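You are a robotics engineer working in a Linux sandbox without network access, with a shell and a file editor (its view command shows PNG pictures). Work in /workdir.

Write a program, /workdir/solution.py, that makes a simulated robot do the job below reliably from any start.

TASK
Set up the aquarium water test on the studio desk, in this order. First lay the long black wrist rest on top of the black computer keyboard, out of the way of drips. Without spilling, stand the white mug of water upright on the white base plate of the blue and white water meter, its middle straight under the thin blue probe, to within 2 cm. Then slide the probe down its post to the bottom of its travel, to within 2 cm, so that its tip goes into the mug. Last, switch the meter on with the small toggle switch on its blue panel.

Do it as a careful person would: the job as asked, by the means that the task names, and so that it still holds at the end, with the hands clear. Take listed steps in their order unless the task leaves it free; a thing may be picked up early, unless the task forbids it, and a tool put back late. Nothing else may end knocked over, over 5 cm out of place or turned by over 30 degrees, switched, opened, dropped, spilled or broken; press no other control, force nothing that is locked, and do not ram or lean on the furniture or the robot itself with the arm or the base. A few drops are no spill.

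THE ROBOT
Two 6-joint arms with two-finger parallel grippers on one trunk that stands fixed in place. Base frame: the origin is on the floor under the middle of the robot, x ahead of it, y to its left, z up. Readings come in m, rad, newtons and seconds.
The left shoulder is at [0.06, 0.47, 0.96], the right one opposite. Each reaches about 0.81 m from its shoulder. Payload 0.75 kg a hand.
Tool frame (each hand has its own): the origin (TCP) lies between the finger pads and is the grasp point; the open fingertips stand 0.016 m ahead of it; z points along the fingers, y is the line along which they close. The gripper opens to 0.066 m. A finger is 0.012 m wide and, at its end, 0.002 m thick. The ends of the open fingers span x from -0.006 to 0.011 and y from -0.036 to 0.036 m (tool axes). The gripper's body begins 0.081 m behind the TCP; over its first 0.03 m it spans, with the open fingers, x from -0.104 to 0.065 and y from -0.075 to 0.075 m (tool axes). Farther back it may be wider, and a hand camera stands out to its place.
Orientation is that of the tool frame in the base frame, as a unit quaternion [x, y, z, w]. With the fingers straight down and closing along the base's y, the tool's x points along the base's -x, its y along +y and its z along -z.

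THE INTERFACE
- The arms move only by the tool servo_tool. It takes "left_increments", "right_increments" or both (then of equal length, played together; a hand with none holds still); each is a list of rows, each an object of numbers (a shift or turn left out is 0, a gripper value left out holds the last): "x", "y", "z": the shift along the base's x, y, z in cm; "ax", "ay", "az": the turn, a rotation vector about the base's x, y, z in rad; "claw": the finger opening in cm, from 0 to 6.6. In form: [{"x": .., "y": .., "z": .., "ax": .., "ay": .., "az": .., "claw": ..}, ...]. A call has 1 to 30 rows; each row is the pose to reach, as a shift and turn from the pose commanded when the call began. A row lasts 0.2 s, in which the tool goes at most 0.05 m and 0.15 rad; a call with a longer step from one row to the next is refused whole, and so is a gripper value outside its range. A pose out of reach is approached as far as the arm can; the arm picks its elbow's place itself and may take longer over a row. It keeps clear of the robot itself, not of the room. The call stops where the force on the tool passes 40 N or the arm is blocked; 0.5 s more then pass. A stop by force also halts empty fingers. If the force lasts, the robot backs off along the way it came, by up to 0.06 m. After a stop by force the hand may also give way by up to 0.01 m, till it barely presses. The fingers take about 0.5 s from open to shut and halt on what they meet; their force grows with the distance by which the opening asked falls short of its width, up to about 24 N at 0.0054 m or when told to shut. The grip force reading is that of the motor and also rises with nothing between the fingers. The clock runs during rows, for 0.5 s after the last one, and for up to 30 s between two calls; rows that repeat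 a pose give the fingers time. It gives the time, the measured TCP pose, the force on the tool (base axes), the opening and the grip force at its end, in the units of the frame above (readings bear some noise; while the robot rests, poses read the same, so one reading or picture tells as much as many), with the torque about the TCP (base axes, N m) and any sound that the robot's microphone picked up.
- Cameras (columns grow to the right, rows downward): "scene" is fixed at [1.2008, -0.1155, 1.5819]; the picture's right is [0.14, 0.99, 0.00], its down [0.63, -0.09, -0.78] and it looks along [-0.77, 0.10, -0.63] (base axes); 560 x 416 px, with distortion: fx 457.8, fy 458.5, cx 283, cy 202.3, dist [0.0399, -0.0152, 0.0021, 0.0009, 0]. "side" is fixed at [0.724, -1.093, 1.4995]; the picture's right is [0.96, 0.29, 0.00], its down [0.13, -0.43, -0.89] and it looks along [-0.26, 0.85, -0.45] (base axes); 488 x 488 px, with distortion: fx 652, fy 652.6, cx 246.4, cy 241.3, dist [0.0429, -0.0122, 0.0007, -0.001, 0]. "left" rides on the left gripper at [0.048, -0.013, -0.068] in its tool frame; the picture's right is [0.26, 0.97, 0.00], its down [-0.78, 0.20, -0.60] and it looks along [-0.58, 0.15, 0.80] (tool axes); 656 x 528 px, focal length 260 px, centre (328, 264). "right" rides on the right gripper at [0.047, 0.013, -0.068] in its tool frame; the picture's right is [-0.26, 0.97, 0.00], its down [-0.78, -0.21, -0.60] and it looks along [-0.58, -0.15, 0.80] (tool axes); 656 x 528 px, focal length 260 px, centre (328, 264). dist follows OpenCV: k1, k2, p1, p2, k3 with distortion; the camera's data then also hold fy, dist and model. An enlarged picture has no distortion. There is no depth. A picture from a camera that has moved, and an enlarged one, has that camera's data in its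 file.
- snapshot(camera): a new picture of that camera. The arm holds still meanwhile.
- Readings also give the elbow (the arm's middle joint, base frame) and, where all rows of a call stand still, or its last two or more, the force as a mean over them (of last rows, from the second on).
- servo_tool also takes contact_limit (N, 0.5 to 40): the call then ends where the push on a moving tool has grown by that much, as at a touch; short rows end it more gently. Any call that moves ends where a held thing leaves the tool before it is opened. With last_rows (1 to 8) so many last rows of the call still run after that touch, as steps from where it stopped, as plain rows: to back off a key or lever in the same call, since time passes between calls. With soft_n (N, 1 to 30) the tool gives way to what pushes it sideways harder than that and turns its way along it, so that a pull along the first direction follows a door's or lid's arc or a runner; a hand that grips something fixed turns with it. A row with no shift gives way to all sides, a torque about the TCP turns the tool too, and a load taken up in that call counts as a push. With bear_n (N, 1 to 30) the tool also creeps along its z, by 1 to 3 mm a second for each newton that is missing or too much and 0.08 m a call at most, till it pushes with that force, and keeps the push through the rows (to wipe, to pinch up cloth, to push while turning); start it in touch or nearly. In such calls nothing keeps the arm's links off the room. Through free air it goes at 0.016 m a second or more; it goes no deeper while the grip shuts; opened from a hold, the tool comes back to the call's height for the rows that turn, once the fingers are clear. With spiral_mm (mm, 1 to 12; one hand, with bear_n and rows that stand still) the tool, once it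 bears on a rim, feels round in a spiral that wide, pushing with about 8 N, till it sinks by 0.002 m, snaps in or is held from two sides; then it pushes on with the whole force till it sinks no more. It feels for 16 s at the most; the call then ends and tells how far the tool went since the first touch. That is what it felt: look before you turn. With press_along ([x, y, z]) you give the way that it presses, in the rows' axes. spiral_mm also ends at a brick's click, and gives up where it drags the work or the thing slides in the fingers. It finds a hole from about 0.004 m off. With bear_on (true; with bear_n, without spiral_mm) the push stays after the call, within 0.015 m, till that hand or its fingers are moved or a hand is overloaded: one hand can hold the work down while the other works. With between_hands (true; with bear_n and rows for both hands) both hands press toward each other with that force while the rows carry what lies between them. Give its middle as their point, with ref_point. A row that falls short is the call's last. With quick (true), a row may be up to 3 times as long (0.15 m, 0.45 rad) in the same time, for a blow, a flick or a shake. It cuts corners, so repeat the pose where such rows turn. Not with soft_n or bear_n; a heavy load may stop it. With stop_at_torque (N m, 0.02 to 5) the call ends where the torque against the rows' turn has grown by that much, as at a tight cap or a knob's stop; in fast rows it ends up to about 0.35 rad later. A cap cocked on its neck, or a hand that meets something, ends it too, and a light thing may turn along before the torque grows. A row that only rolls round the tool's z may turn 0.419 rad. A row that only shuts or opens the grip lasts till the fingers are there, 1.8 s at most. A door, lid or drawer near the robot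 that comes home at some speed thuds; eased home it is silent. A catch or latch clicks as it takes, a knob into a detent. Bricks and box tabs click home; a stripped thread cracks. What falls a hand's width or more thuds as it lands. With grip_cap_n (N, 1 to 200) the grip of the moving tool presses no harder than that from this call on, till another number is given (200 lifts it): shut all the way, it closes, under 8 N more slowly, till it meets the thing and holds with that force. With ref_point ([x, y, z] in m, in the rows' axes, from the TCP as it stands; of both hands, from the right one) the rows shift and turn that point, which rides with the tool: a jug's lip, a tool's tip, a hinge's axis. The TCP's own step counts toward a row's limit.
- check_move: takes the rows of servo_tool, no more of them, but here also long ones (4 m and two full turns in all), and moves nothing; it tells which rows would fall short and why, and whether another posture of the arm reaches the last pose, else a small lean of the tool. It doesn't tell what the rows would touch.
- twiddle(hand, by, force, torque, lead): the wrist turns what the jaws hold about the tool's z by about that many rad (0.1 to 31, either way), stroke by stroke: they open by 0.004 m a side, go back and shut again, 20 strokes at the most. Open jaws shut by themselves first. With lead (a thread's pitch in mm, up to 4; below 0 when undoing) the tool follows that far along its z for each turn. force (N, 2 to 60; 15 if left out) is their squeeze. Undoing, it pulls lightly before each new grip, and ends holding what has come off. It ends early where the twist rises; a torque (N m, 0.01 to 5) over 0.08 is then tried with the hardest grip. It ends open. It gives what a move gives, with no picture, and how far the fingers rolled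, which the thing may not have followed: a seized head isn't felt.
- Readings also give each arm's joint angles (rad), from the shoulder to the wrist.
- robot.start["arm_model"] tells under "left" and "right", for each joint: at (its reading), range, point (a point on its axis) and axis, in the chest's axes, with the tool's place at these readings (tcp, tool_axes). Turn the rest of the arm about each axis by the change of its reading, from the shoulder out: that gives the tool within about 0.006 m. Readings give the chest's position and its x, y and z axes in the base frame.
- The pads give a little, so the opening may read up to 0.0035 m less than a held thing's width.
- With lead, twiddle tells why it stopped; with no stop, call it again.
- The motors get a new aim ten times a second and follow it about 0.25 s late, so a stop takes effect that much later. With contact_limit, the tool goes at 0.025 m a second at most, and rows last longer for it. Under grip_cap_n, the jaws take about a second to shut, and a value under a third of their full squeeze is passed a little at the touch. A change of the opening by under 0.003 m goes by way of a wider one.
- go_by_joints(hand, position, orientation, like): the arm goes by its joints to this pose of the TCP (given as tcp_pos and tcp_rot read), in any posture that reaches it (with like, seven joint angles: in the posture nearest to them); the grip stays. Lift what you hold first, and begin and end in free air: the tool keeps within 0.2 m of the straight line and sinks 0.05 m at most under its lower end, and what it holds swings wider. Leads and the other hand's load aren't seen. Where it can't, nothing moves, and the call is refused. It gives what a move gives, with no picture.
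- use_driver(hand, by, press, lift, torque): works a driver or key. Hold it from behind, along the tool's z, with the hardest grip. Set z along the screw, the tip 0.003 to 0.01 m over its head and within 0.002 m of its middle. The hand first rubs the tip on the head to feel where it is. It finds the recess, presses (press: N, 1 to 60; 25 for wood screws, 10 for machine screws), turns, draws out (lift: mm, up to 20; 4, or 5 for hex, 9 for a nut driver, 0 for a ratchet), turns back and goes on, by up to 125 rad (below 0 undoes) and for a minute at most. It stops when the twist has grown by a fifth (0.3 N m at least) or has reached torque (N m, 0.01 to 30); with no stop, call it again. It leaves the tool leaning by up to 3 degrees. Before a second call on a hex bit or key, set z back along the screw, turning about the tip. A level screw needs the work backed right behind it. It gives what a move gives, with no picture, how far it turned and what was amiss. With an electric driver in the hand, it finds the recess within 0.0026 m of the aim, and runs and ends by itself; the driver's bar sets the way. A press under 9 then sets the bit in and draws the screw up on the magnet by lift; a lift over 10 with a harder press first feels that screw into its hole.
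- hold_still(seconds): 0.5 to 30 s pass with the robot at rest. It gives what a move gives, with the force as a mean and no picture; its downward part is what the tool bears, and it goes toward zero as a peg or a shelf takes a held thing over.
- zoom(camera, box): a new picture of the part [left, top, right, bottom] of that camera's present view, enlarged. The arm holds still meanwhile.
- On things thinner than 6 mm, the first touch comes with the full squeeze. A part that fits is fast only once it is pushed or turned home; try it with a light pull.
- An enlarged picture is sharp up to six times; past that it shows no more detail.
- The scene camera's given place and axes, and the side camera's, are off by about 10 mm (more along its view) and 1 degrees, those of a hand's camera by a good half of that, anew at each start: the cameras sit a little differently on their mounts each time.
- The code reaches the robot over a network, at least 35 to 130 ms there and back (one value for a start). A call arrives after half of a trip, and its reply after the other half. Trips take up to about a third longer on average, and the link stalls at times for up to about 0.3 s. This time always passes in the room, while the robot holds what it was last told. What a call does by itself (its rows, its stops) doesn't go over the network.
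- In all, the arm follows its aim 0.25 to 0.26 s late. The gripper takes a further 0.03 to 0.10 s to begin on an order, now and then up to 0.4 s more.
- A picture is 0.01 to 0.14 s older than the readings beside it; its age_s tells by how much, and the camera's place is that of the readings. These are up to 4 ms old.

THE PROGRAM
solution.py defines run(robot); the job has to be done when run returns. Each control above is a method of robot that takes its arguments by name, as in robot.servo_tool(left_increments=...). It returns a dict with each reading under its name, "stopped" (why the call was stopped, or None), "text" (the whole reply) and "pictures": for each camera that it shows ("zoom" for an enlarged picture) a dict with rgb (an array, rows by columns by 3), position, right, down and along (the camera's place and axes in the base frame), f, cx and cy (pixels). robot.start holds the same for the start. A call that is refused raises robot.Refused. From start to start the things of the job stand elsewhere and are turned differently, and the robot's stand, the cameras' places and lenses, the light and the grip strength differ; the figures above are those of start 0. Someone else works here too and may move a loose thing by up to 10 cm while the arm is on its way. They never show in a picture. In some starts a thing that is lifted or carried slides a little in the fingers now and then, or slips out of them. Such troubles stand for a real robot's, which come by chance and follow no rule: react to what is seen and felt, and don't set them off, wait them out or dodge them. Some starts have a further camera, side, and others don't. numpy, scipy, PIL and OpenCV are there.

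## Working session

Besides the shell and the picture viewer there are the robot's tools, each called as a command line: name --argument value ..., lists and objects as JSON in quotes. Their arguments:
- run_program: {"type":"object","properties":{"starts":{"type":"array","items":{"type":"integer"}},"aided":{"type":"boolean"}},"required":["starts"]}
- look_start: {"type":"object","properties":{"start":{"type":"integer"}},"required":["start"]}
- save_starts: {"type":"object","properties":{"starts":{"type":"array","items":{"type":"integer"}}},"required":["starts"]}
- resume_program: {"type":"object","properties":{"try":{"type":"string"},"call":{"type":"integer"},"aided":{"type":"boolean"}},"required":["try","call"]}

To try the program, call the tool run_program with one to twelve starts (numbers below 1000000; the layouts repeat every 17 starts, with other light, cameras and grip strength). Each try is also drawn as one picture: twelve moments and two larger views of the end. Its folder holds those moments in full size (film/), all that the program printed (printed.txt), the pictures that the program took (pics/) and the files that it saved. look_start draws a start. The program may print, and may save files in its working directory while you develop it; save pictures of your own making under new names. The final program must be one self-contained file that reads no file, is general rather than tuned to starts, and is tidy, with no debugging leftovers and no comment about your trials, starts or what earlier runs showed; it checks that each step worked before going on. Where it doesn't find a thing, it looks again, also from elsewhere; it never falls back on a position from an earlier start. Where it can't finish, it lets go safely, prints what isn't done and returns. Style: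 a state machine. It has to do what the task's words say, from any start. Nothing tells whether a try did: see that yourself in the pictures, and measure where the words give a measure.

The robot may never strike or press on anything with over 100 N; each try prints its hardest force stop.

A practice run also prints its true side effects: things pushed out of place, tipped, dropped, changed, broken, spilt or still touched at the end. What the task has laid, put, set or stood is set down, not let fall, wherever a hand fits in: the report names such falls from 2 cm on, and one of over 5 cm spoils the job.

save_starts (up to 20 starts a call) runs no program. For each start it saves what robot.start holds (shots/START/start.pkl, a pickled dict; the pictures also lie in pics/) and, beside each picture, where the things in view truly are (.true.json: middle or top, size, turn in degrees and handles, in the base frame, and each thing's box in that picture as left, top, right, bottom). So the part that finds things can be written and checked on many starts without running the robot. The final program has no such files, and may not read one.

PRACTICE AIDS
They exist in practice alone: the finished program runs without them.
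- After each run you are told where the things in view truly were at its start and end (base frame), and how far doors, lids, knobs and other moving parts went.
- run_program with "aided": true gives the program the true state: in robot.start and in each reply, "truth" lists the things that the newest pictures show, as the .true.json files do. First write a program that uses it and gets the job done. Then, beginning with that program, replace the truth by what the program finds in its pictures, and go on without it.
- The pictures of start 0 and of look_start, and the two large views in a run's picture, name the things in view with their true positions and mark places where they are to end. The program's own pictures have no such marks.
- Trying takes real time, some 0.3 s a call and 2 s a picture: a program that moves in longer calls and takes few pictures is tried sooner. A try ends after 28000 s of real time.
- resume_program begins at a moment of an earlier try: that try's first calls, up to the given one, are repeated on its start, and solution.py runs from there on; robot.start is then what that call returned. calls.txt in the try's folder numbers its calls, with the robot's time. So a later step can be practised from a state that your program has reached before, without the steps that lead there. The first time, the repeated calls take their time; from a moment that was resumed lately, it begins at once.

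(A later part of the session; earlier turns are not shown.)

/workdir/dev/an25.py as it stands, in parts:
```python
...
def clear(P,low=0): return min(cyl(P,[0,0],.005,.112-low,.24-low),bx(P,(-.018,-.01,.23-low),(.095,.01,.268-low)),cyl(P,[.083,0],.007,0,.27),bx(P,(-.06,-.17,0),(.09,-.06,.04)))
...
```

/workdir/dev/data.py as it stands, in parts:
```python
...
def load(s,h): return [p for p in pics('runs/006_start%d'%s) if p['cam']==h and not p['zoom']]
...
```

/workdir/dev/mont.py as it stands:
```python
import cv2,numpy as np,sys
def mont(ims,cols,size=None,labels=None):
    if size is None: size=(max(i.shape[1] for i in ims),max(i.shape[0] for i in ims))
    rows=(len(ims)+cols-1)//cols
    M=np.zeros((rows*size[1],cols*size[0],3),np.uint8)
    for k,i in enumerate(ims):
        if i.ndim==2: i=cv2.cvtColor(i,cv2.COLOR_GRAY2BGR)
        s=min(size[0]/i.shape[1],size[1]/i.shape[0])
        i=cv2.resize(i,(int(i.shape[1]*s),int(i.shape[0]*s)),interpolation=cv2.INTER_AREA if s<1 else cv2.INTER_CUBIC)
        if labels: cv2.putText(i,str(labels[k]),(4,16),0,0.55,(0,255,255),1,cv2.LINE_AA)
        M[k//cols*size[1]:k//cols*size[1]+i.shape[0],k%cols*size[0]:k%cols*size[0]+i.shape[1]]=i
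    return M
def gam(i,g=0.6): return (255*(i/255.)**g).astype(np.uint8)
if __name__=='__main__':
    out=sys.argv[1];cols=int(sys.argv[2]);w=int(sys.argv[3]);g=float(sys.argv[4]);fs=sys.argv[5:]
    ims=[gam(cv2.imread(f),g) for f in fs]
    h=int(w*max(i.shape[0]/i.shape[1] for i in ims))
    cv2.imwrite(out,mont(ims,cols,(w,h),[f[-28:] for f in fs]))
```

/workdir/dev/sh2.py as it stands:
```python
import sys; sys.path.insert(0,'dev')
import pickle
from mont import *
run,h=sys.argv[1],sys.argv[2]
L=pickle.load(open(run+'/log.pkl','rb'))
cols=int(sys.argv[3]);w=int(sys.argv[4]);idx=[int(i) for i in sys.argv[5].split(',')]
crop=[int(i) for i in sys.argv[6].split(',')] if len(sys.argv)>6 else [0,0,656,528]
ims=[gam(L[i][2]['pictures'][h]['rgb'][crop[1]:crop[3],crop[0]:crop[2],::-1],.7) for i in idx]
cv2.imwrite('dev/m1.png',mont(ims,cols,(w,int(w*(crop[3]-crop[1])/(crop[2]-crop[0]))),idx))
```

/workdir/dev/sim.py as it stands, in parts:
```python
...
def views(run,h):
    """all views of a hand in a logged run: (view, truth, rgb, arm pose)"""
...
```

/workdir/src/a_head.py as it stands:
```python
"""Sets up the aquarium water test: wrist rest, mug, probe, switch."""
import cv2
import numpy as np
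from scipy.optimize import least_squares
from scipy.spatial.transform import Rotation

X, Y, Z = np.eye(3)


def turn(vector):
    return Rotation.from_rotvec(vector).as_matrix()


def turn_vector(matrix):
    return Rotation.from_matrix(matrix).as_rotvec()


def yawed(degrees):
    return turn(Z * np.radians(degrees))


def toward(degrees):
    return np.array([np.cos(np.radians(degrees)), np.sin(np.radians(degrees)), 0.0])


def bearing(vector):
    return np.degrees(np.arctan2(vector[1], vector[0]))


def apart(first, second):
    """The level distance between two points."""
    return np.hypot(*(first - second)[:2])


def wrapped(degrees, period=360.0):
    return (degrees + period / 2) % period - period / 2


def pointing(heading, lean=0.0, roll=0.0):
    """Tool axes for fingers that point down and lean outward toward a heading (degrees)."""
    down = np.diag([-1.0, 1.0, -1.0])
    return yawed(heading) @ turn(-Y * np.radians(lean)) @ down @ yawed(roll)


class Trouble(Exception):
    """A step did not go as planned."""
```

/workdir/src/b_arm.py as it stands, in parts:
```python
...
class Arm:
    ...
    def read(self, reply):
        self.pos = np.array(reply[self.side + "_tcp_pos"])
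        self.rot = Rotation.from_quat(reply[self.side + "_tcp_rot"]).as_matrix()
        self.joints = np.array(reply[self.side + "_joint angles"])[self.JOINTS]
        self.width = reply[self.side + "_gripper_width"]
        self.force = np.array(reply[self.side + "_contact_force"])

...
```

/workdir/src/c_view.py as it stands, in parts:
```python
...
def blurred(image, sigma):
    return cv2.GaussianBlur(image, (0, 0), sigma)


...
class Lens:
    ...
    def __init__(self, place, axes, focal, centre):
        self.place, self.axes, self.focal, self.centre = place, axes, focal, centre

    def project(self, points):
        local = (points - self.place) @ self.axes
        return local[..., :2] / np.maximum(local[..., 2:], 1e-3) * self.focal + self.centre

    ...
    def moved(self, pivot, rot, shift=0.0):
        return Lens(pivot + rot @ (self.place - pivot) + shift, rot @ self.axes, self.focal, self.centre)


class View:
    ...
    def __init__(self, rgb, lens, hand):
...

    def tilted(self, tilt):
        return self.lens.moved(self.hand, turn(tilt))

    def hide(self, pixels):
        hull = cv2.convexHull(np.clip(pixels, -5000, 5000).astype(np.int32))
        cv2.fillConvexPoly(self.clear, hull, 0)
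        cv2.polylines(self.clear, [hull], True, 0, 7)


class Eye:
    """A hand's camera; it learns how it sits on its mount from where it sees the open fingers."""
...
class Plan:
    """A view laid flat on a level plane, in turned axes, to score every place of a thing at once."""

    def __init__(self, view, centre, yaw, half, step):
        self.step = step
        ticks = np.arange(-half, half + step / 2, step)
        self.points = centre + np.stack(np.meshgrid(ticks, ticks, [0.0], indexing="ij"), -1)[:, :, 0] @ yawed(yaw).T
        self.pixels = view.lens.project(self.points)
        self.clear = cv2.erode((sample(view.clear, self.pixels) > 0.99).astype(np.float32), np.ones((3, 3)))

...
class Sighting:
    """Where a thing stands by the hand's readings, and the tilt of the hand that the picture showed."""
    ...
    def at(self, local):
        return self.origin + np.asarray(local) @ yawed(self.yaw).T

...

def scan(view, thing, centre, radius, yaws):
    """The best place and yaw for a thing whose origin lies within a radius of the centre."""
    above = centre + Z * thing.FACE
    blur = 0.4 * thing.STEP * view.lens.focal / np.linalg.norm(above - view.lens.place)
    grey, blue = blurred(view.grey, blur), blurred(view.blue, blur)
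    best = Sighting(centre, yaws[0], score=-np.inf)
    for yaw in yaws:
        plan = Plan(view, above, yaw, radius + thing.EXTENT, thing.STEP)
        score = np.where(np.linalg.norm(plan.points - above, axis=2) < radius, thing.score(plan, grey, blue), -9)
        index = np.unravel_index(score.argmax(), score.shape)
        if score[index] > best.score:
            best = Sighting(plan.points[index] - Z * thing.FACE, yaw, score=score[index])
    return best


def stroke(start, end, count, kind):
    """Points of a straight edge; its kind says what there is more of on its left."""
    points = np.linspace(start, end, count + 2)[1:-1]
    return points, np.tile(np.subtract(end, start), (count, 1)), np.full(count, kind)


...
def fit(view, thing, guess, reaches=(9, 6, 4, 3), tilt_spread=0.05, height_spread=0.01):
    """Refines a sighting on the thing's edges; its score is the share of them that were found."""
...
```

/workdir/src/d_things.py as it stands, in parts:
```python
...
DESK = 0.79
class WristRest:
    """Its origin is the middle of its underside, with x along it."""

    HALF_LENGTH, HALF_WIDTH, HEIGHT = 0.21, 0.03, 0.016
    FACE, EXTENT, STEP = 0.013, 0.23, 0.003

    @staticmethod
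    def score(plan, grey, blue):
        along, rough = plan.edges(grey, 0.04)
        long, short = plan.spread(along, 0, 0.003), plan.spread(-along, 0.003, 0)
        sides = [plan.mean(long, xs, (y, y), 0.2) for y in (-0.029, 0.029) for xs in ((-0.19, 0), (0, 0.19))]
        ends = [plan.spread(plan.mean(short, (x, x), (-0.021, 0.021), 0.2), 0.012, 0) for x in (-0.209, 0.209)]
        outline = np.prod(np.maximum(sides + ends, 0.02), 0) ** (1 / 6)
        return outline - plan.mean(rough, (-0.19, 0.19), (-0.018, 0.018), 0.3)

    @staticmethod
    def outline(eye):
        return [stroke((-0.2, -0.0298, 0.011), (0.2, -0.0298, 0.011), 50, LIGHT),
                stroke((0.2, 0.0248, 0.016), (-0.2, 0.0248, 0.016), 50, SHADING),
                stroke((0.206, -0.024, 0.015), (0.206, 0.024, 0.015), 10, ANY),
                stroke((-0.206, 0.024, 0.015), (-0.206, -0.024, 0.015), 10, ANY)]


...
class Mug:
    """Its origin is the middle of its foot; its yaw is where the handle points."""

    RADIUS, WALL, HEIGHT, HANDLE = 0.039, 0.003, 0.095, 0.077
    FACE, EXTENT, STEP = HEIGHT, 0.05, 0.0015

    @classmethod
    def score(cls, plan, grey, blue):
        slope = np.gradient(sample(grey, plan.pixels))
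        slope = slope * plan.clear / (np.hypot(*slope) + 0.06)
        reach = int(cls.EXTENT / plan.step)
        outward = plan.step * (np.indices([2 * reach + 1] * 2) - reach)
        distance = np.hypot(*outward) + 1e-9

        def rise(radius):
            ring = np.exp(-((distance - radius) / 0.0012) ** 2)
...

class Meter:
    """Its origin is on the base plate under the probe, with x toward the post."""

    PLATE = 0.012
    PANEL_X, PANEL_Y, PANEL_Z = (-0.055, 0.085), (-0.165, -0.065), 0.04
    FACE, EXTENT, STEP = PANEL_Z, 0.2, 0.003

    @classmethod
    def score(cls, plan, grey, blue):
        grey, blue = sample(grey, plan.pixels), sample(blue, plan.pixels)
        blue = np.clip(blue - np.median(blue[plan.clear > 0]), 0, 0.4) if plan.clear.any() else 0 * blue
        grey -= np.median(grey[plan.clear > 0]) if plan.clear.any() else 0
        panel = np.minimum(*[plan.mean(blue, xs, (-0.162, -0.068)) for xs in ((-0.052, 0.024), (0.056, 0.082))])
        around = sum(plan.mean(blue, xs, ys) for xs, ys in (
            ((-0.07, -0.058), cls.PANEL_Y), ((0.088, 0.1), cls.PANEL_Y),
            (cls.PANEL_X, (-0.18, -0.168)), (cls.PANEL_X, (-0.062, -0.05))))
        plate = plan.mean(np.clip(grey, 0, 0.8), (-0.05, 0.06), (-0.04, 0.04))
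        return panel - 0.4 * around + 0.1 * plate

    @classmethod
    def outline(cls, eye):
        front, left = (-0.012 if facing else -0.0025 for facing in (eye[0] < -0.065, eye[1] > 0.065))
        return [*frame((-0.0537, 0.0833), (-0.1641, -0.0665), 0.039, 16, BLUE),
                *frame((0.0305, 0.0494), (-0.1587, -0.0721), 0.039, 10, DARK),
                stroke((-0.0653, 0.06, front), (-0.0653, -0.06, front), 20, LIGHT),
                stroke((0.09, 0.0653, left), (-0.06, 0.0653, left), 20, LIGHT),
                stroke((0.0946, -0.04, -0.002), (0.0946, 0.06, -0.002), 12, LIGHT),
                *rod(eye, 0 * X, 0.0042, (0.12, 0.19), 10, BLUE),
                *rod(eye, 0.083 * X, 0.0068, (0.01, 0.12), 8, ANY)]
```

View /workdir/dev/m1.png

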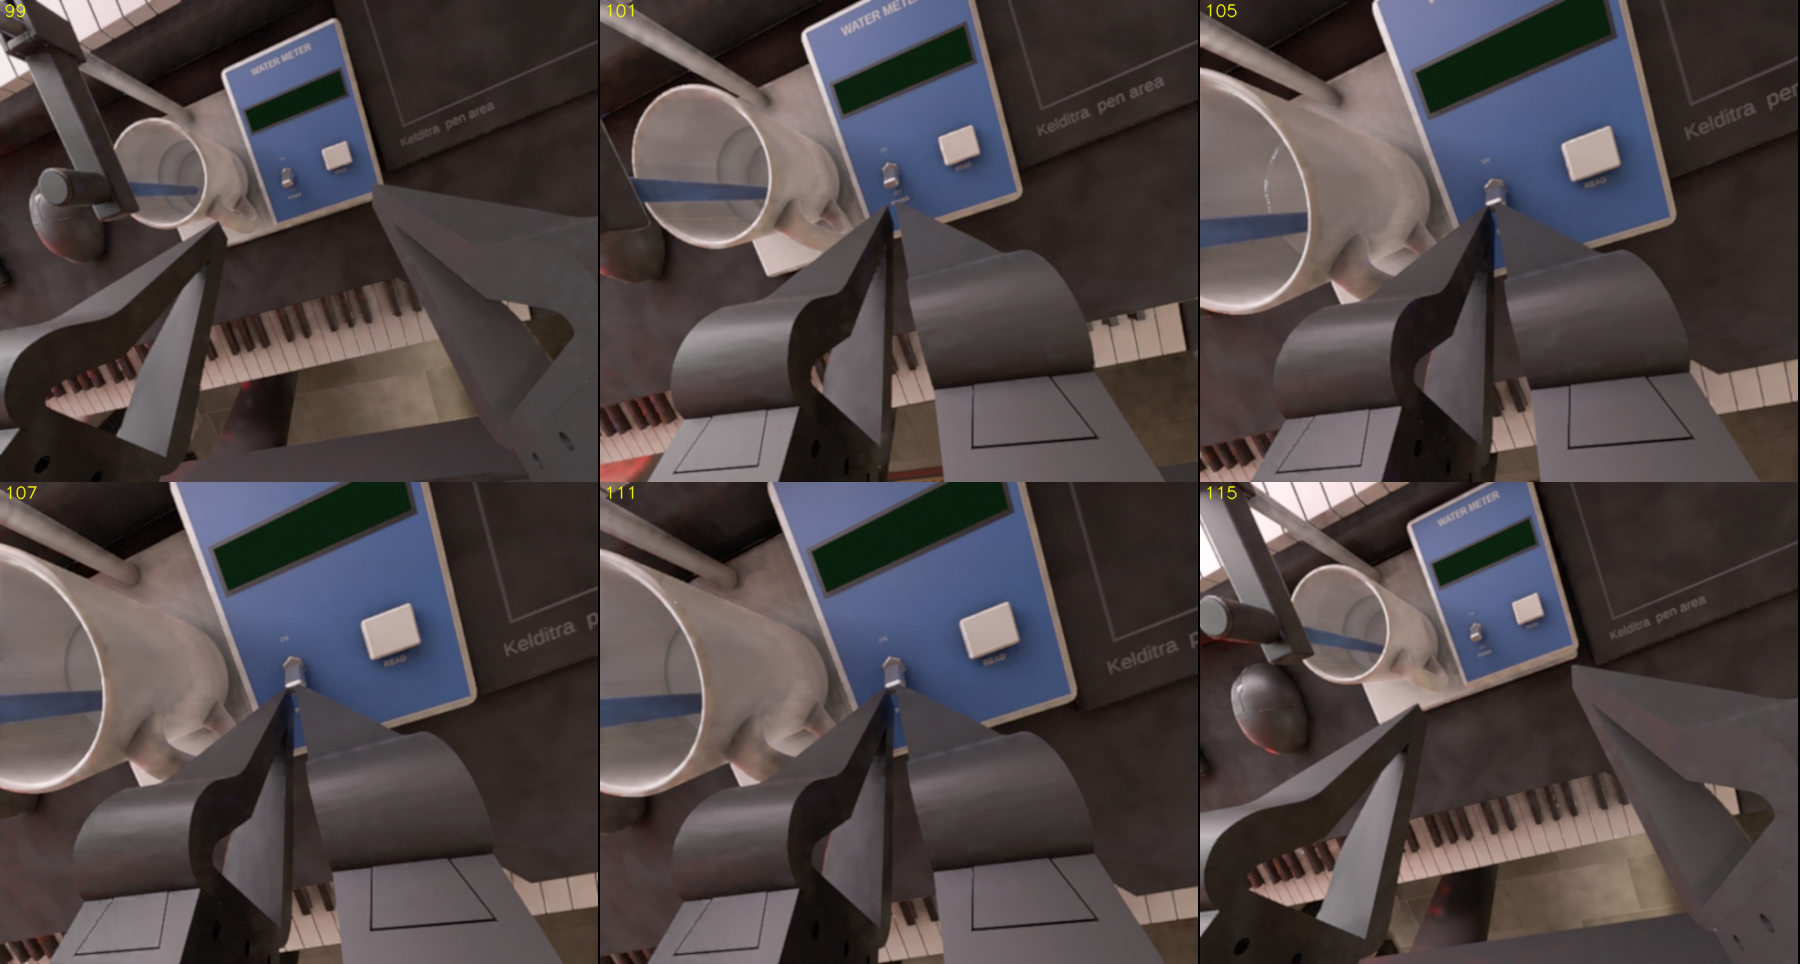

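```bash
cd /workdir; cat dev/an24.py; echo ------; cat dev/an25.py; python3 - <<'E'
import pickle
L=pickle.load(open('runs/008_start8/log.pkl','rb'))
for i in range(99,116):
    n,k,rep=L[i]
    if n!='snapshot': print(i,n,rep['right_tcp_pos'],rep['right_tcp_rot'],rep['right_contact_force'],rep['right_ft_torque'],rep['right_joint angles'])
print(L[0][2]['arm_model']['right']['range'])
E
```

```text
from sim import *
r=FakeRobot();r.start=pickle.load(open('shots/0/start.pkl','rb'));a=Arm(r,'right');l=Arm(r,'left')
def hand(w):
    P=[]
    def box(x,y,z,n=9): P.append(np.stack(np.meshgrid(np.linspace(*x,n),np.linspace(*y,n),np.linspace(*z,n)),-1).reshape(-1,3))
    for s in(1,-1):
        for z in np.linspace(.017,-.045,20):
            t=(.017-z)/.062;box((-.002-.022*t,.008+.012*t),(s*(w/2+.006*t),s*(w/2+.002+.028*t)),(z,z),5)
        box((-.02,.027),(s*(w/2+.006),s*(w/2+.042)),(-.06,-.044));box((-.02,.02),(s*(w/2+.006),s*(w/2+.042)),(-.081,-.06))
    box((-.025,.025),(-.075,.075),(-.11,-.081),15);box((-.104,0),(-.025,.025),(-.14,-.081),15);box((.03,.065),(-.003,.03),(-.11,-.066))
    return np.concatenate(P)
def cyl(P,c,rad,z0,z1): return np.hypot(np.maximum(np.hypot(*(P[:,:2]-c).T)-rad,0),np.maximum(np.maximum(z0-P[:,2],P[:,2]-z1),0)).min()
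def bx(P,lo,hi): return np.linalg.norm(np.maximum(np.maximum(np.array(lo)-P,P-np.array(hi)),0),axis=1).min()
d=lambda h:yawed(h)@X
if __name__=='__main__':
  for lean in(35,40,45,50):
    for h in(-25,-35,-45):
        axis=.0095*d(40)+.006*d(130);G=axis+.037*d(h+90)+Z*(.095-.004);R=pointing(h,lean,180);o=''
        for w,up in((.006,.006),(.03,0),(.03,.03)):
            P=G+Z*up+hand(w)@R.T;o+=' probe %2.0f arm %2.0f low %3.0f|'%(cyl(P,[0,0],.005,.112,.24)*1e3,bx(P,(-.018,-.01,.23),(.095,.01,.268))*1e3,P[:,2].min()*1e3)
        js=[a.posture(G+[sx,sy,.802],R) for sx in(.52,.57) for sy in(-.196,-.296)]
        print(lean,h,o,[None if j is None else j[[3,4,5]].round(1).tolist() for j in js])
  for lean in(35,45):
    print(lean,[(x,y,(lambda j:None if j is None else j[[2,3,4,5]].round(1).tolist())(a.posture(np.array([x,y,.881]),pointing(15,lean,180)))) for x in(.36,.47,.55) for y in(-.3,-.15,.06,.15)])
  for p in([.30,-.15,1.12],[.30,-.05,1.12],[.33,-.2,1.15],[.28,-.25,1.1]): print(p,a.posture(np.array(p),pointing(15,35,180)),a.posture(np.array(p),pointing(15,45,180)))
------
from an24 import *
def clear(P,low=0): return min(cyl(P,[0,0],.005,.112-low,.24-low),bx(P,(-.018,-.01,.23-low),(.095,.01,.268-low)),cyl(P,[.083,0],.007,0,.27),bx(P,(-.06,-.17,0),(.09,-.06,.04)))
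print('set-down: clearance mm for headings',list(range(-110,41,15)))
for side in(1,-1):
  for lean in(15,25,35,45):
    o=[]
    for h in range(-110,41,15):
        G=np.array([-.04,.04,.085])+.0375*d(h+90*side);R=pointing(h,lean,180)
        o.append(int(1e3*min(clear(G+Z*up+hand(w)@R.T) for w,up in((.006,.01),(.03,0),(.03,.04)))))
    print(side,lean,o)
print('push')
for lean in(25,35,45):
    for h in(-45,-35):
        R=pointing(h,lean,180);tip=np.array([.008,0,.018]);axis=.0095*d(40);G=axis-.030*d(h)+Z*.02-R@tip;P=G+hand(.05)@R.T
        up=P[P[:,2]>.035]
        print(lean,h,'probe',round(clear(P)*1e3),'mug above 35mm',round(cyl(up,axis[:2],.039,0,.095)*1e3,1),'rim zone',round(cyl(P[P[:,2]>.06],axis[:2],.039,0,.095)*1e3,1),'low',round(P[:,2].min()*1e3),'housing',round(P[-3375-729:-729,2].min()*1e3),
          [(lambda j:None if j is None else j[[2,3,4,5]].round(1).tolist())(a.posture(G+[sx,sy,.802]+e,R)) for sx,sy,e in((.52,-.296,0),(.57,-.196,0),(.57,-.196,-.08*d(h)))])
print('knob')
for lean in(25,35):
    for h in(-20,0,15):
        R=pointing(h,lean,180);print(lean,h,[(lambda j:None if j is None else j[[2,3,4,5]].round(1).tolist())(a.posture(np.array([sx,sy,.802+z]),R)) for sx,sy in((.52,-.296),(.57,-.296),(.57,-.196)) for z in(.26,.155)])
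print('toggle')
for lean in(20,30,40):
    for h in(-10,0,10):
        R=pointing(h,lean,180);o=[]
        for x in(-.04,-.005):
            G=np.array([x,-.09,.057])-R@tip;P=G+hand(.003)@R.T;hp=np.linspace(.039,.077,9)[:,None]*d(-140)[:2]+axis[:2]
            o+=[round(1e3*min(cyl(P,[0,0],.005,0,.14),bx(P,(-.018,-.01,.127),(.095,.01,.165)))),round(1e3*cyl(P,axis[:2],.039,0,.095)),round(1e3*min(cyl(P,q,.007,.02,.08) for q in hp))]
        print(lean,h,o,[(lambda j:None if j is None else j[[2,3,4,5]].round(1).tolist())(a.posture(G+[sx,sy,.802],R)) for sx,sy in((.52,-.296),(.57,-.296),(.57,-.196))])
import json,glob
for s in range(17):
    T={}
    for f in glob.glob('shots/%d/pics/*.true.json'%s):
        q=json.load(open(f))
        for t in (q if isinstance(q,list) else q['things']): T[t['name']]=t
    S=np.array(T['water meter sample stand']['top']);m=np.array(T['mug']['centre'])+[0,.019,0];print(s,m[:2].round(2),(m-S)[:2].round(2),end='; ')
100 servo_tool [0.5198, -0.3337, 0.921] [0.972, 0.01, 0.232, 0.038] [2.7, 1.0, 8.2] [-0.13, 0.39, -0.14] [0.386, 0.25, 0.0, 1.796, -0.365, 0.71, -2.546]
102 servo_tool [0.537, -0.3289, 0.8766] [0.972, 0.012, 0.233, 0.037] [-17.7, -5.6, 7.2] [-0.19, 0.35, -0.18] [0.38, 0.372, 0.0, 1.775, -0.414, 0.613, -2.491]
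103 servo_tool [0.5388, -0.3288, 0.8771] [0.971, 0.006, 0.238, 0.037] [-12.7, -6.8, 11.1] [-0.06, 0.12, -0.06] [0.382, 0.374, 0.0, 1.775, -0.428, 0.607, -2.468]
104 servo_tool [0.5358, -0.3283, 0.8748] [0.972, 0.008, 0.231, 0.036] [-1.7, -1.1, 22.9] [0.19, -0.47, 0.1] [0.382, 0.375, 0.0, 1.777, -0.412, 0.614, -2.484]
106 servo_tool [0.5583, -0.3233, 0.8748] [0.972, 0.012, 0.232, 0.035] [-24.2, -6.8, 15.8] [0.22, -0.45, 0.18] [0.372, 0.436, 0.0, 1.676, -0.379, 0.644, -2.534]
108 servo_tool [0.564, -0.3231, 0.8745] [0.972, 0.01, 0.232, 0.035] [-25.0, -5.4, 18.3] [0.22, -0.49, 0.23] [0.368, 0.452, 0.0, 1.649, -0.374, 0.653, -2.541]
110 servo_tool [0.5703, -0.3234, 0.8746] [0.972, 0.008, 0.234, 0.036] [-25.8, -4.9, 20.1] [0.32, -0.47, 0.18] [0.365, 0.468, 0.0, 1.623, -0.374, 0.66, -2.545]
112 servo_tool [0.5307, -0.3365, 0.859] [0.978, 0.006, 0.205, 0.049] [17.4, 6.2, -4.0] [-0.11, 0.31, -0.12] [0.372, 0.405, 0.0, 1.775, -0.398, 0.642, -2.503]
113 servo_tool [0.5261, -0.3407, 0.972] [0.973, 0.012, 0.228, 0.037] [-0.9, 0.6, -10.3] [0.1, -0.41, 0.1] [0.361, 0.199, 0.0, 1.684, -0.293, 0.866, -2.656]
114 servo_tool [0.5265, -0.3406, 0.9731] [0.973, 0.011, 0.229, 0.036] [0.4, 1.2, -7.9] [0.03, -0.2, 0.04] [0.36, 0.197, 0.0, 1.682, -0.291, 0.866, -2.66]
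[[-3.05433, 3.05433], [-1.81514, 1.22173], [0.0, 0.0], [0.03491, 3.10669], [-3.05433, 3.05433], [-1.8326, 2.19911], [-3.05433, 3.05433]]
```

```bash
cd /workdir; python3 dev/sh2.py runs/008_start8 right 3 500 99,101,105,107,111,115 240,130,400,270; cat runs/008_start8/*.txt | grep -i -E "switch|toggle" | head
```

```text
(no output)
```

View /workdir/dev/m1.png

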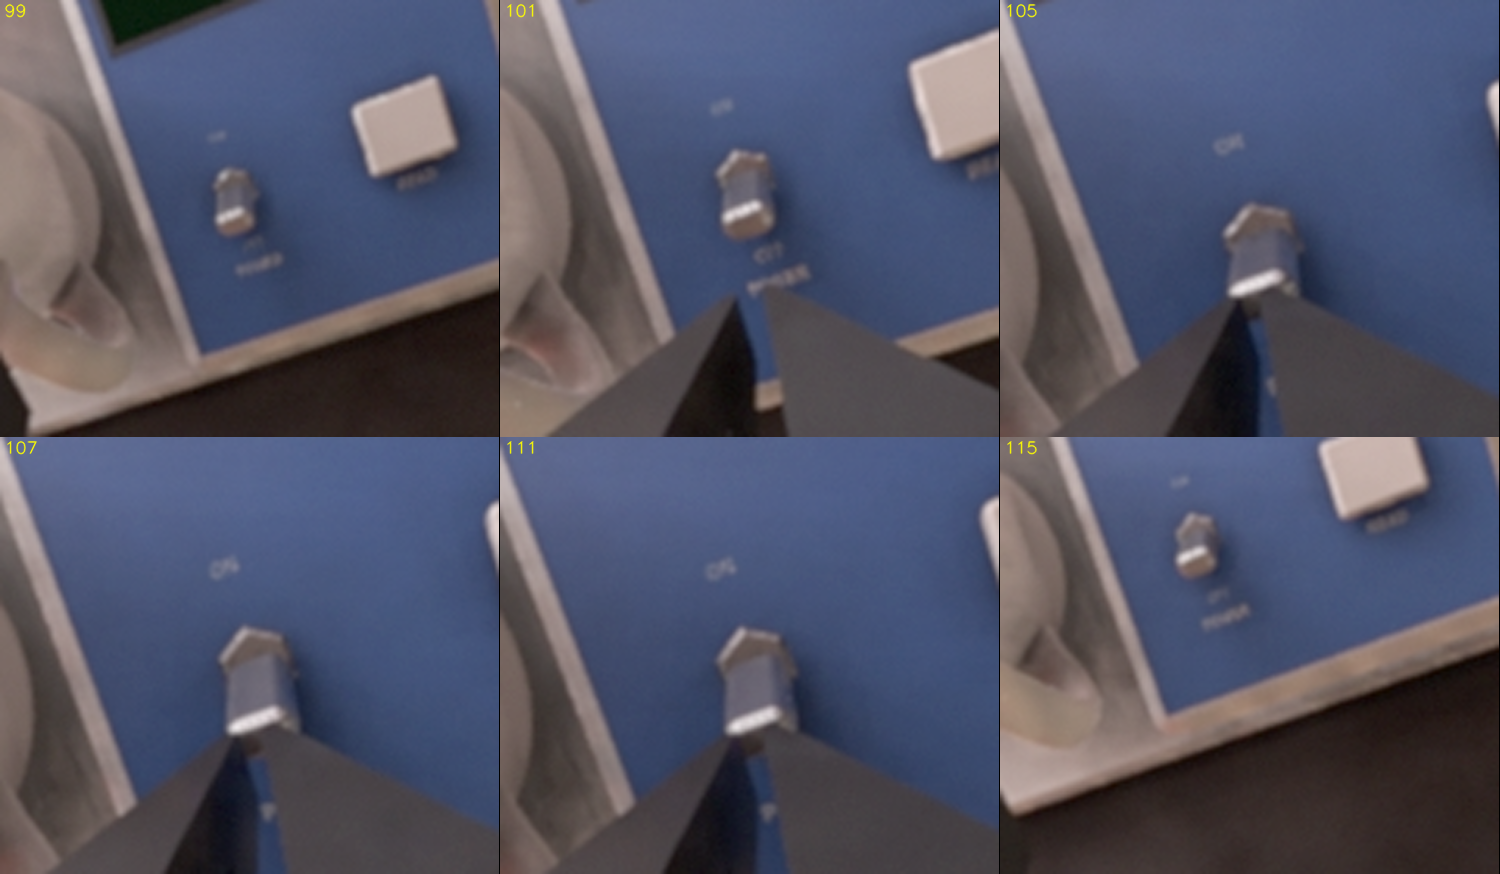

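```bash
cd /workdir; python3 - <<'E'
import pickle
L=pickle.load(open('runs/008_start8/log.pkl','rb'))
print([(i,k['camera'][0]) for i,(n,k,r) in enumerate(L) if n=='snapshot'])
E
python3 dev/sh2.py runs/008_start8 right 4 480 39,41,43,45,48,50,52,55,58,61,65,68
```

```text
[(2, 'l'), (4, 'l'), (6, 'l'), (8, 'l'), (12, 'l'), (15, 'l'), (18, 'l'), (21, 'l'), (23, 'l'), (25, 'l'), (29, 'l'), (31, 'l'), (33, 'l'), (37, 'r'), (39, 'r'), (41, 'r'), (43, 'r'), (45, 'r'), (47, 'r'), (50, 'r'), (53, 'r'), (56, 'r'), (58, 'r'), (61, 'r'), (65, 'r'), (68, 'r'), (72, 'r'), (74, 'r'), (76, 'r'), (78, 'r'), (80, 'r'), (82, 'r'), (84, 'r'), (86, 'r'), (88, 'r'), (90, 'r'), (94, 'r'), (96, 'r'), (99, 'r'), (101, 'r'), (105, 'r'), (107, 'r'), (109, 'r'), (111, 'r'), (115, 'r')]Traceback (most recent call last):
  File "/workdir/dev/sh2.py", line 8, in <module>
    ims=[gam(L[i][2]['pictures'][h]['rgb'][crop[1]:crop[3],crop[0]:crop[2],::-1],.7) for i in idx]
             ~~~~~~~~~~~~~~~~~~~^^^
KeyError: 'right'
```

```bash
cd /workdir; python3 dev/sh2.py runs/008_start8 right 4 480 37,39,41,43,47,50,53,58,61,65,68,72
```

```text
(no output)
```

View /workdir/dev/m1.png

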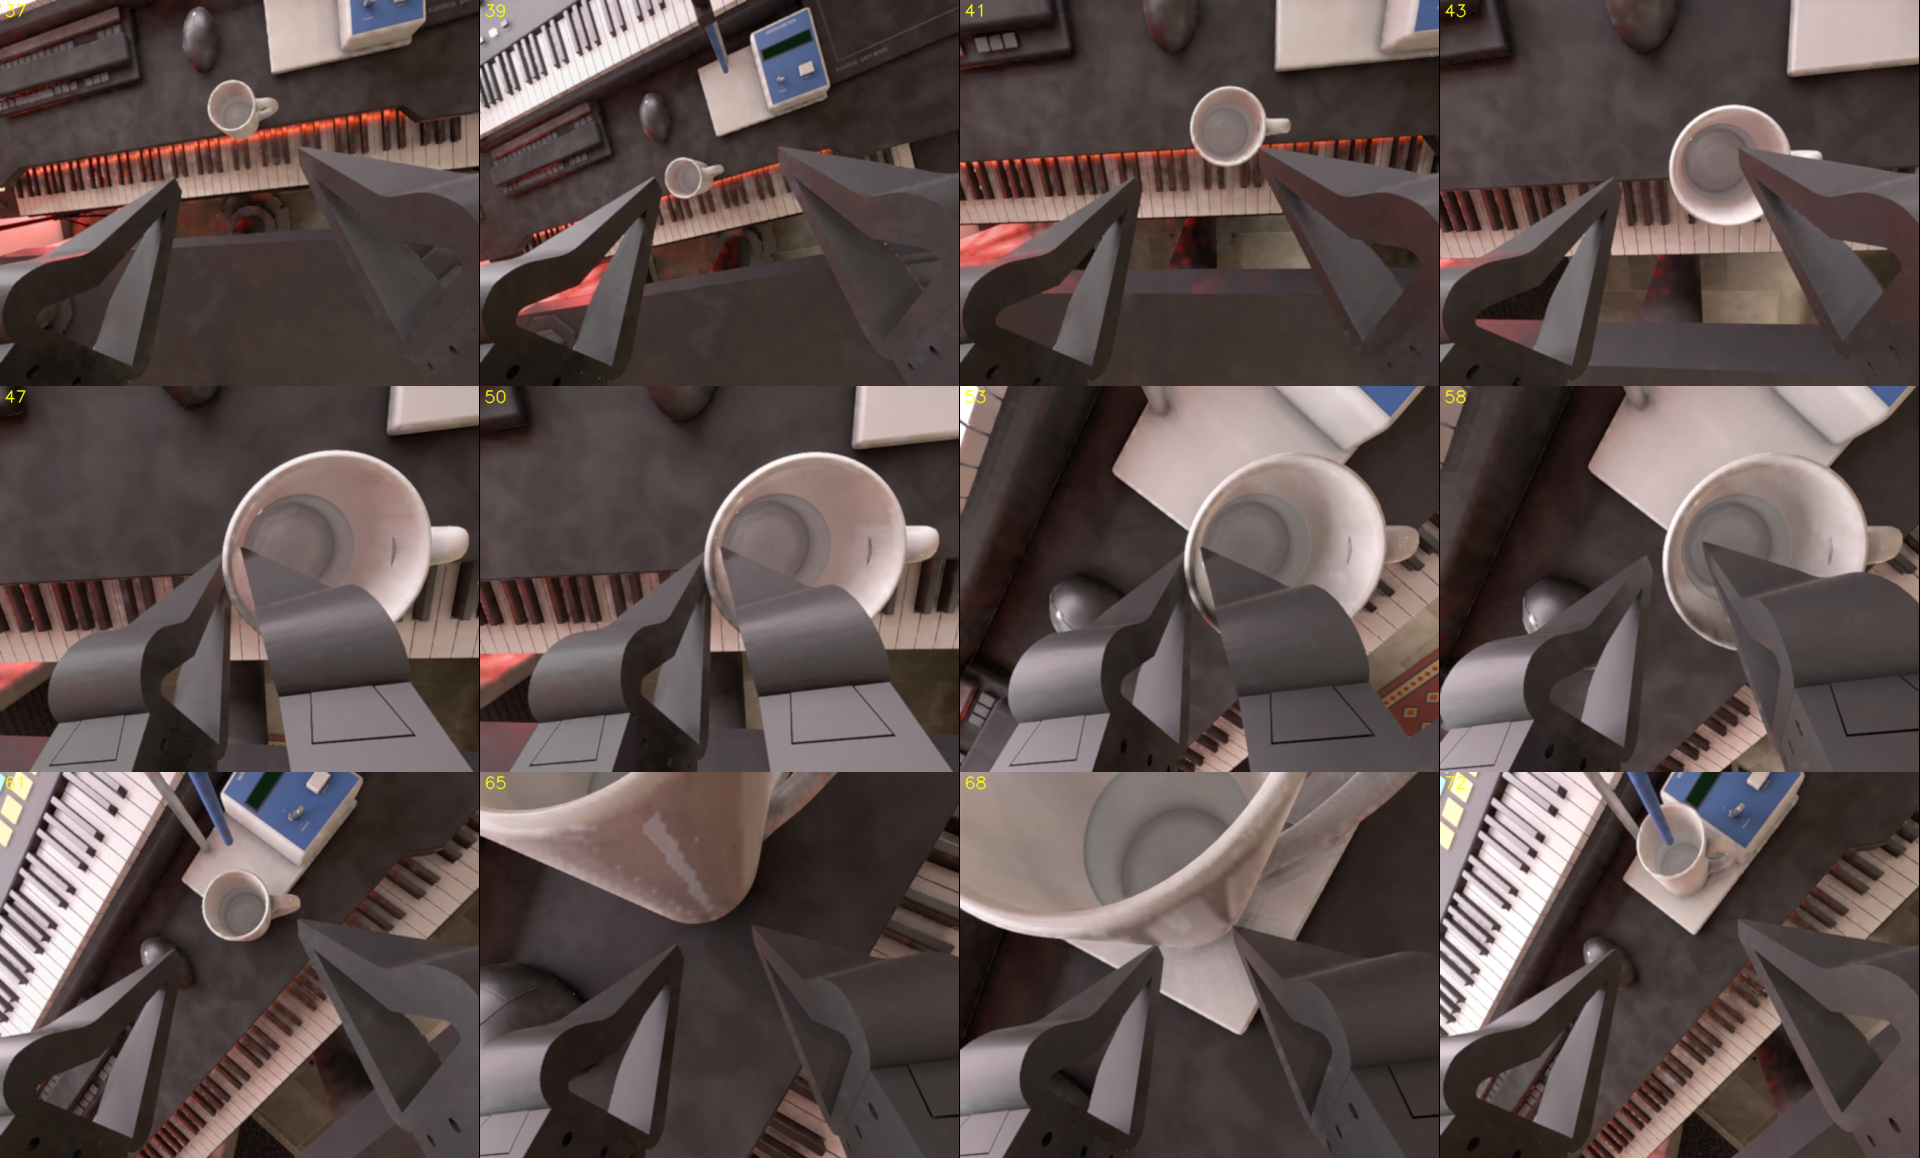

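```bash
cd /workdir; python3 dev/sh2.py runs/008_start8 left 4 480 6,8,18,21,23,29,31,33; cp dev/m1.png dev/m2.png; python3 dev/sh2.py runs/008_start8 right 4 480 74,76,78,80,86,94,96,99; python3 -c "
import cv2,numpy as np
cv2.imwrite('dev/m1.png',np.vstack([cv2.imread('dev/m2.png'),cv2.imread('dev/m1.png')]))"
```

```text
(no output)
```

View /workdir/dev/m1.png

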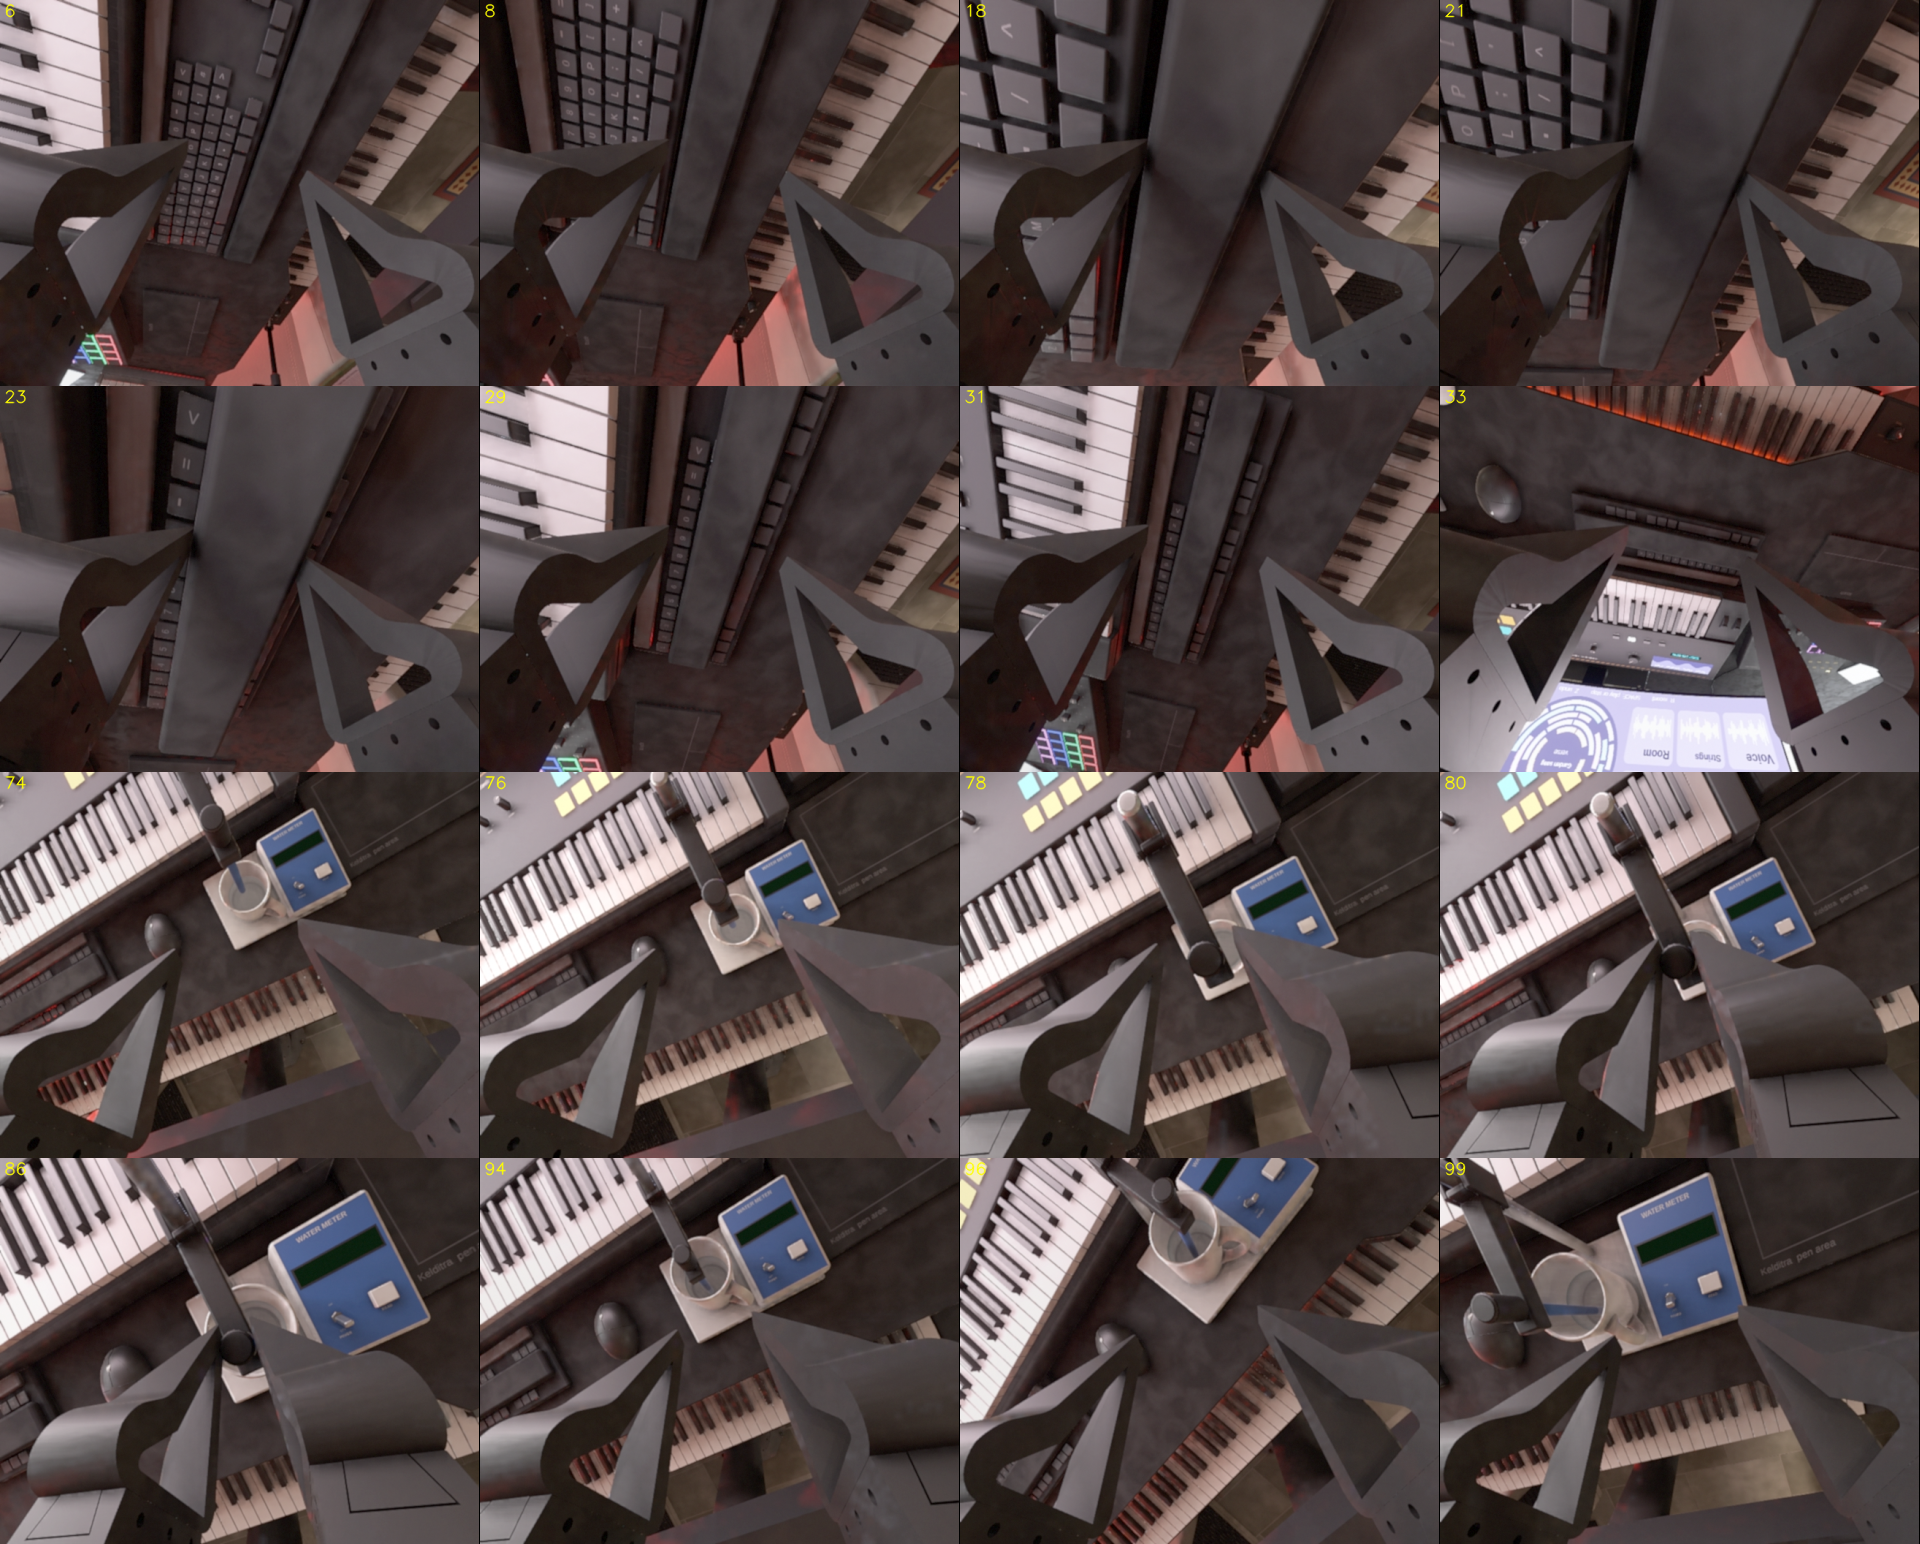

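```bash
cd /workdir; mkdir -p dev/old; cp src/*.py dev/old/; python3 - <<'E'
import re
p='src/c_view.py';s=open(p).read()
s=s.replace('''    def tilted(self, tilt):
        return self.lens.moved(self.hand, turn(tilt))
''','''    def tilted(self, tilt):
        return self.lens.moved(self.hand, turn(tilt))

    def without(self, thing, seen):
        """This view with a thing hidden."""
        view = copy.copy(self)
        view.clear = self.clear.copy()
        view.hide(self.tilted(seen.tilt).project(seen.at(thing.HULL)))
        return view
''')
s=s.replace('''    def __init__(self, view, centre, yaw, half, step):''','''    def __init__(self, view, lens, centre, yaw, half, step):''')
s=s.replace("self.pixels = view.lens.project(self.points)","self.pixels = lens.project(self.points)")
a=s.index('def scan(');b=s.index('def stroke(')
s=s[:a]+'''def scan(view, thing, guess, radius, yaw_range=0.0):
    """The best place and yaw for a thing within a radius and a range of yaws around a guess."""
    above, lens = guess.origin + Z * thing.FACE, view.tilted(guess.tilt)
    blur = 0.4 * thing.STEP * lens.focal / np.linalg.norm(above - lens.place)
    grey, blue = blurred(view.grey, blur), blurred(view.blue, blur)
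    best = Sighting(guess.origin, guess.yaw, guess.tilt, -np.inf)
    for yaw in guess.yaw + np.arange(-yaw_range, yaw_range + 1, 2.0):
        plan = Plan(view, lens, above, yaw, radius + thing.EXTENT, thing.STEP)
        score = np.where(np.linalg.norm(plan.points - above, axis=2) < radius, thing.score(plan, grey, blue), -9)
        index = np.unravel_index(score.argmax(), score.shape)
        if score[index] > best.score:
            best = Sighting(plan.points[index] - Z * thing.FACE, yaw, guess.tilt, score[index])
    return best


'''+s[b:]
open(p,'w').write(s)
p='src/a_head.py';s=open(p).read()
s=s.replace('import cv2\n','import copy\nimport itertools\nfrom collections import Counter\n\nimport cv2\n')
open(p,'w').write(s)
p='src/d_things.py';s=open(p).read()
s=s.replace('''    FACE, EXTENT, STEP = 0.013, 0.23, 0.003
''','''    FACE, EXTENT, STEP = 0.013, 0.23, 0.003
    HULL = np.array(list(itertools.product((-0.21, 0.21), (-0.03, 0.03), (0.0, 0.016))))
''')
s=s.replace('''    FACE, EXTENT, STEP = HEIGHT, 0.05, 0.0015
''','''    FACE, EXTENT, STEP = HEIGHT, 0.05, 0.0015
    HULL = np.array([point + Z * height for height in (0.0, HEIGHT)
                     for point in [0.039 * toward(yaw) for yaw in range(0, 360, 30)] + [0.077 * X]])
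''')
a=s.index('    @classmethod\n    def hull');b=s.index('class Meter')
s=s[:a].rstrip()+'\n\n\n'+s[b:]
open(p,'w').write(s)
E
cat > dev/an26.py <<'E'
from sim import *
V={v.call:v for v in views('runs/008_start8','left')}
K=np.array(V[6].truth['computer keyboard']['centre']);print(V[6].truth['computer keyboard'])
tilt=np.radians([.7,-3,0]);kb=Sighting([K[0]+.02,K[1]-.02,DESK],90,tilt)
for c in (4,6,8,12,21,23,25,29,31,33):
    v=V[c];r=v.truth['wrist rest'];g=Sighting(np.array(r['centre'])-Z*.008,r['yaw']%180,tilt)
    s=scan(v,WristRest,g,.04,8);f=fit(v,WristRest,s,(6,4,3),.03,.005);f2=fit(v,WristRest,g,(12,9,6,4,3),.03,.005)
    o='%d rest scan %.2f fit %.2f/%d %s %s | direct %.2f'%(c,s.score,f.score,f.count,(f.origin-g.origin).round(3),np.degrees(f.tilt[:2]).round(1),f2.score)
    for w in (v,v.without(WristRest,f)):
        t=time.time();k=scan(w,Keyboard,kb,.12,10);o+=' | kb %.2f %s %.0f'%(k.score,(k.origin-K)[:2].round(3),k.yaw)
    print(o,round(time.time()-t,2))
E
python3 dev/an26.py
```

```text
{'name': 'computer keyboard', 'centre': [0.625, 0.322, 0.801], 'size': [0.435, 0.15, 0.022], 'yaw': -89.0, 'tilt': 0, 'foot_top_z': [0.79, 0.812]}
4 rest scan 0.47 fit 0.96/115 [-0.019  0.004 -0.001] [-0.   1.1] | direct 0.96 | kb 0.27 [0.005 0.014] 92 | kb 0.26 [0.008 0.015] 92 0.14
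6 rest scan 0.26 fit 1.00/100 [ 0.005 -0.01   0.005] [ 0.4 -3.5] | direct 1.00 | kb 0.24 [0.001 0.005] 94 | kb 0.23 [0.005 0.008] 92 0.14
8 rest scan 0.26 fit 1.00/82 [ 0.002 -0.003  0.002] [ 0.5 -3.1] | direct 1.00 | kb 0.25 [-0.002 -0.002] 88 | kb 0.24 [0.002 0.005] 92 0.14
12 rest scan 0.22 fit 1.00/84 [ 0.    -0.001  0.   ] [ 0.6 -2.7] | direct 1.00 | kb 0.17 [-0.023  0.   ] 86 | kb 0.16 [-0.025  0.002] 84 0.14
21 rest scan 0.15 fit 1.00/75 [ 0.     0.008 -0.002] [ 0.8 -4. ] | direct 1.00 | kb 0.16 [-0.002 -0.015] 82 | kb 0.15 [ 0.    -0.015] 82 0.14
23 rest scan 0.18 fit 1.00/74 [ 0.     0.007 -0.001] [ 1. -3.] | direct 1.00 | kb 0.09 [ 0.096 -0.102] 92 | kb 0.18 [0.004 0.002] 94 0.14
25 rest scan 0.10 fit 0.91/69 [-0.     0.018 -0.001] [ 0.7 -2.7] | direct 1.00 | kb 0.10 [ 0.132 -0.01 ] 88 | kb 0.20 [0.004 0.008] 94 0.15
29 rest scan 0.24 fit 0.98/85 [ 0.003 -0.002  0.003] [ 0.7 -3.1] | direct 0.98 | kb 0.14 [0.005 0.02 ] 92 | kb 0.22 [ 0.008 -0.001] 94 0.15
31 rest scan 0.38 fit 1.00/110 [-0.001 -0.001  0.002] [ 0.9 -2.9] | direct 1.00 | kb 0.16 [0.005 0.014] 92 | kb 0.24 [ 0.002 -0.001] 92 0.15
33 rest scan 0.26 fit 1.00/80 [-0.01   0.004 -0.002] [-0.6 -0.7] | direct 1.00 | kb 0.09 [0.054 0.026] 94 | kb 0.16 [0.003 0.003] 90 0.14
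```

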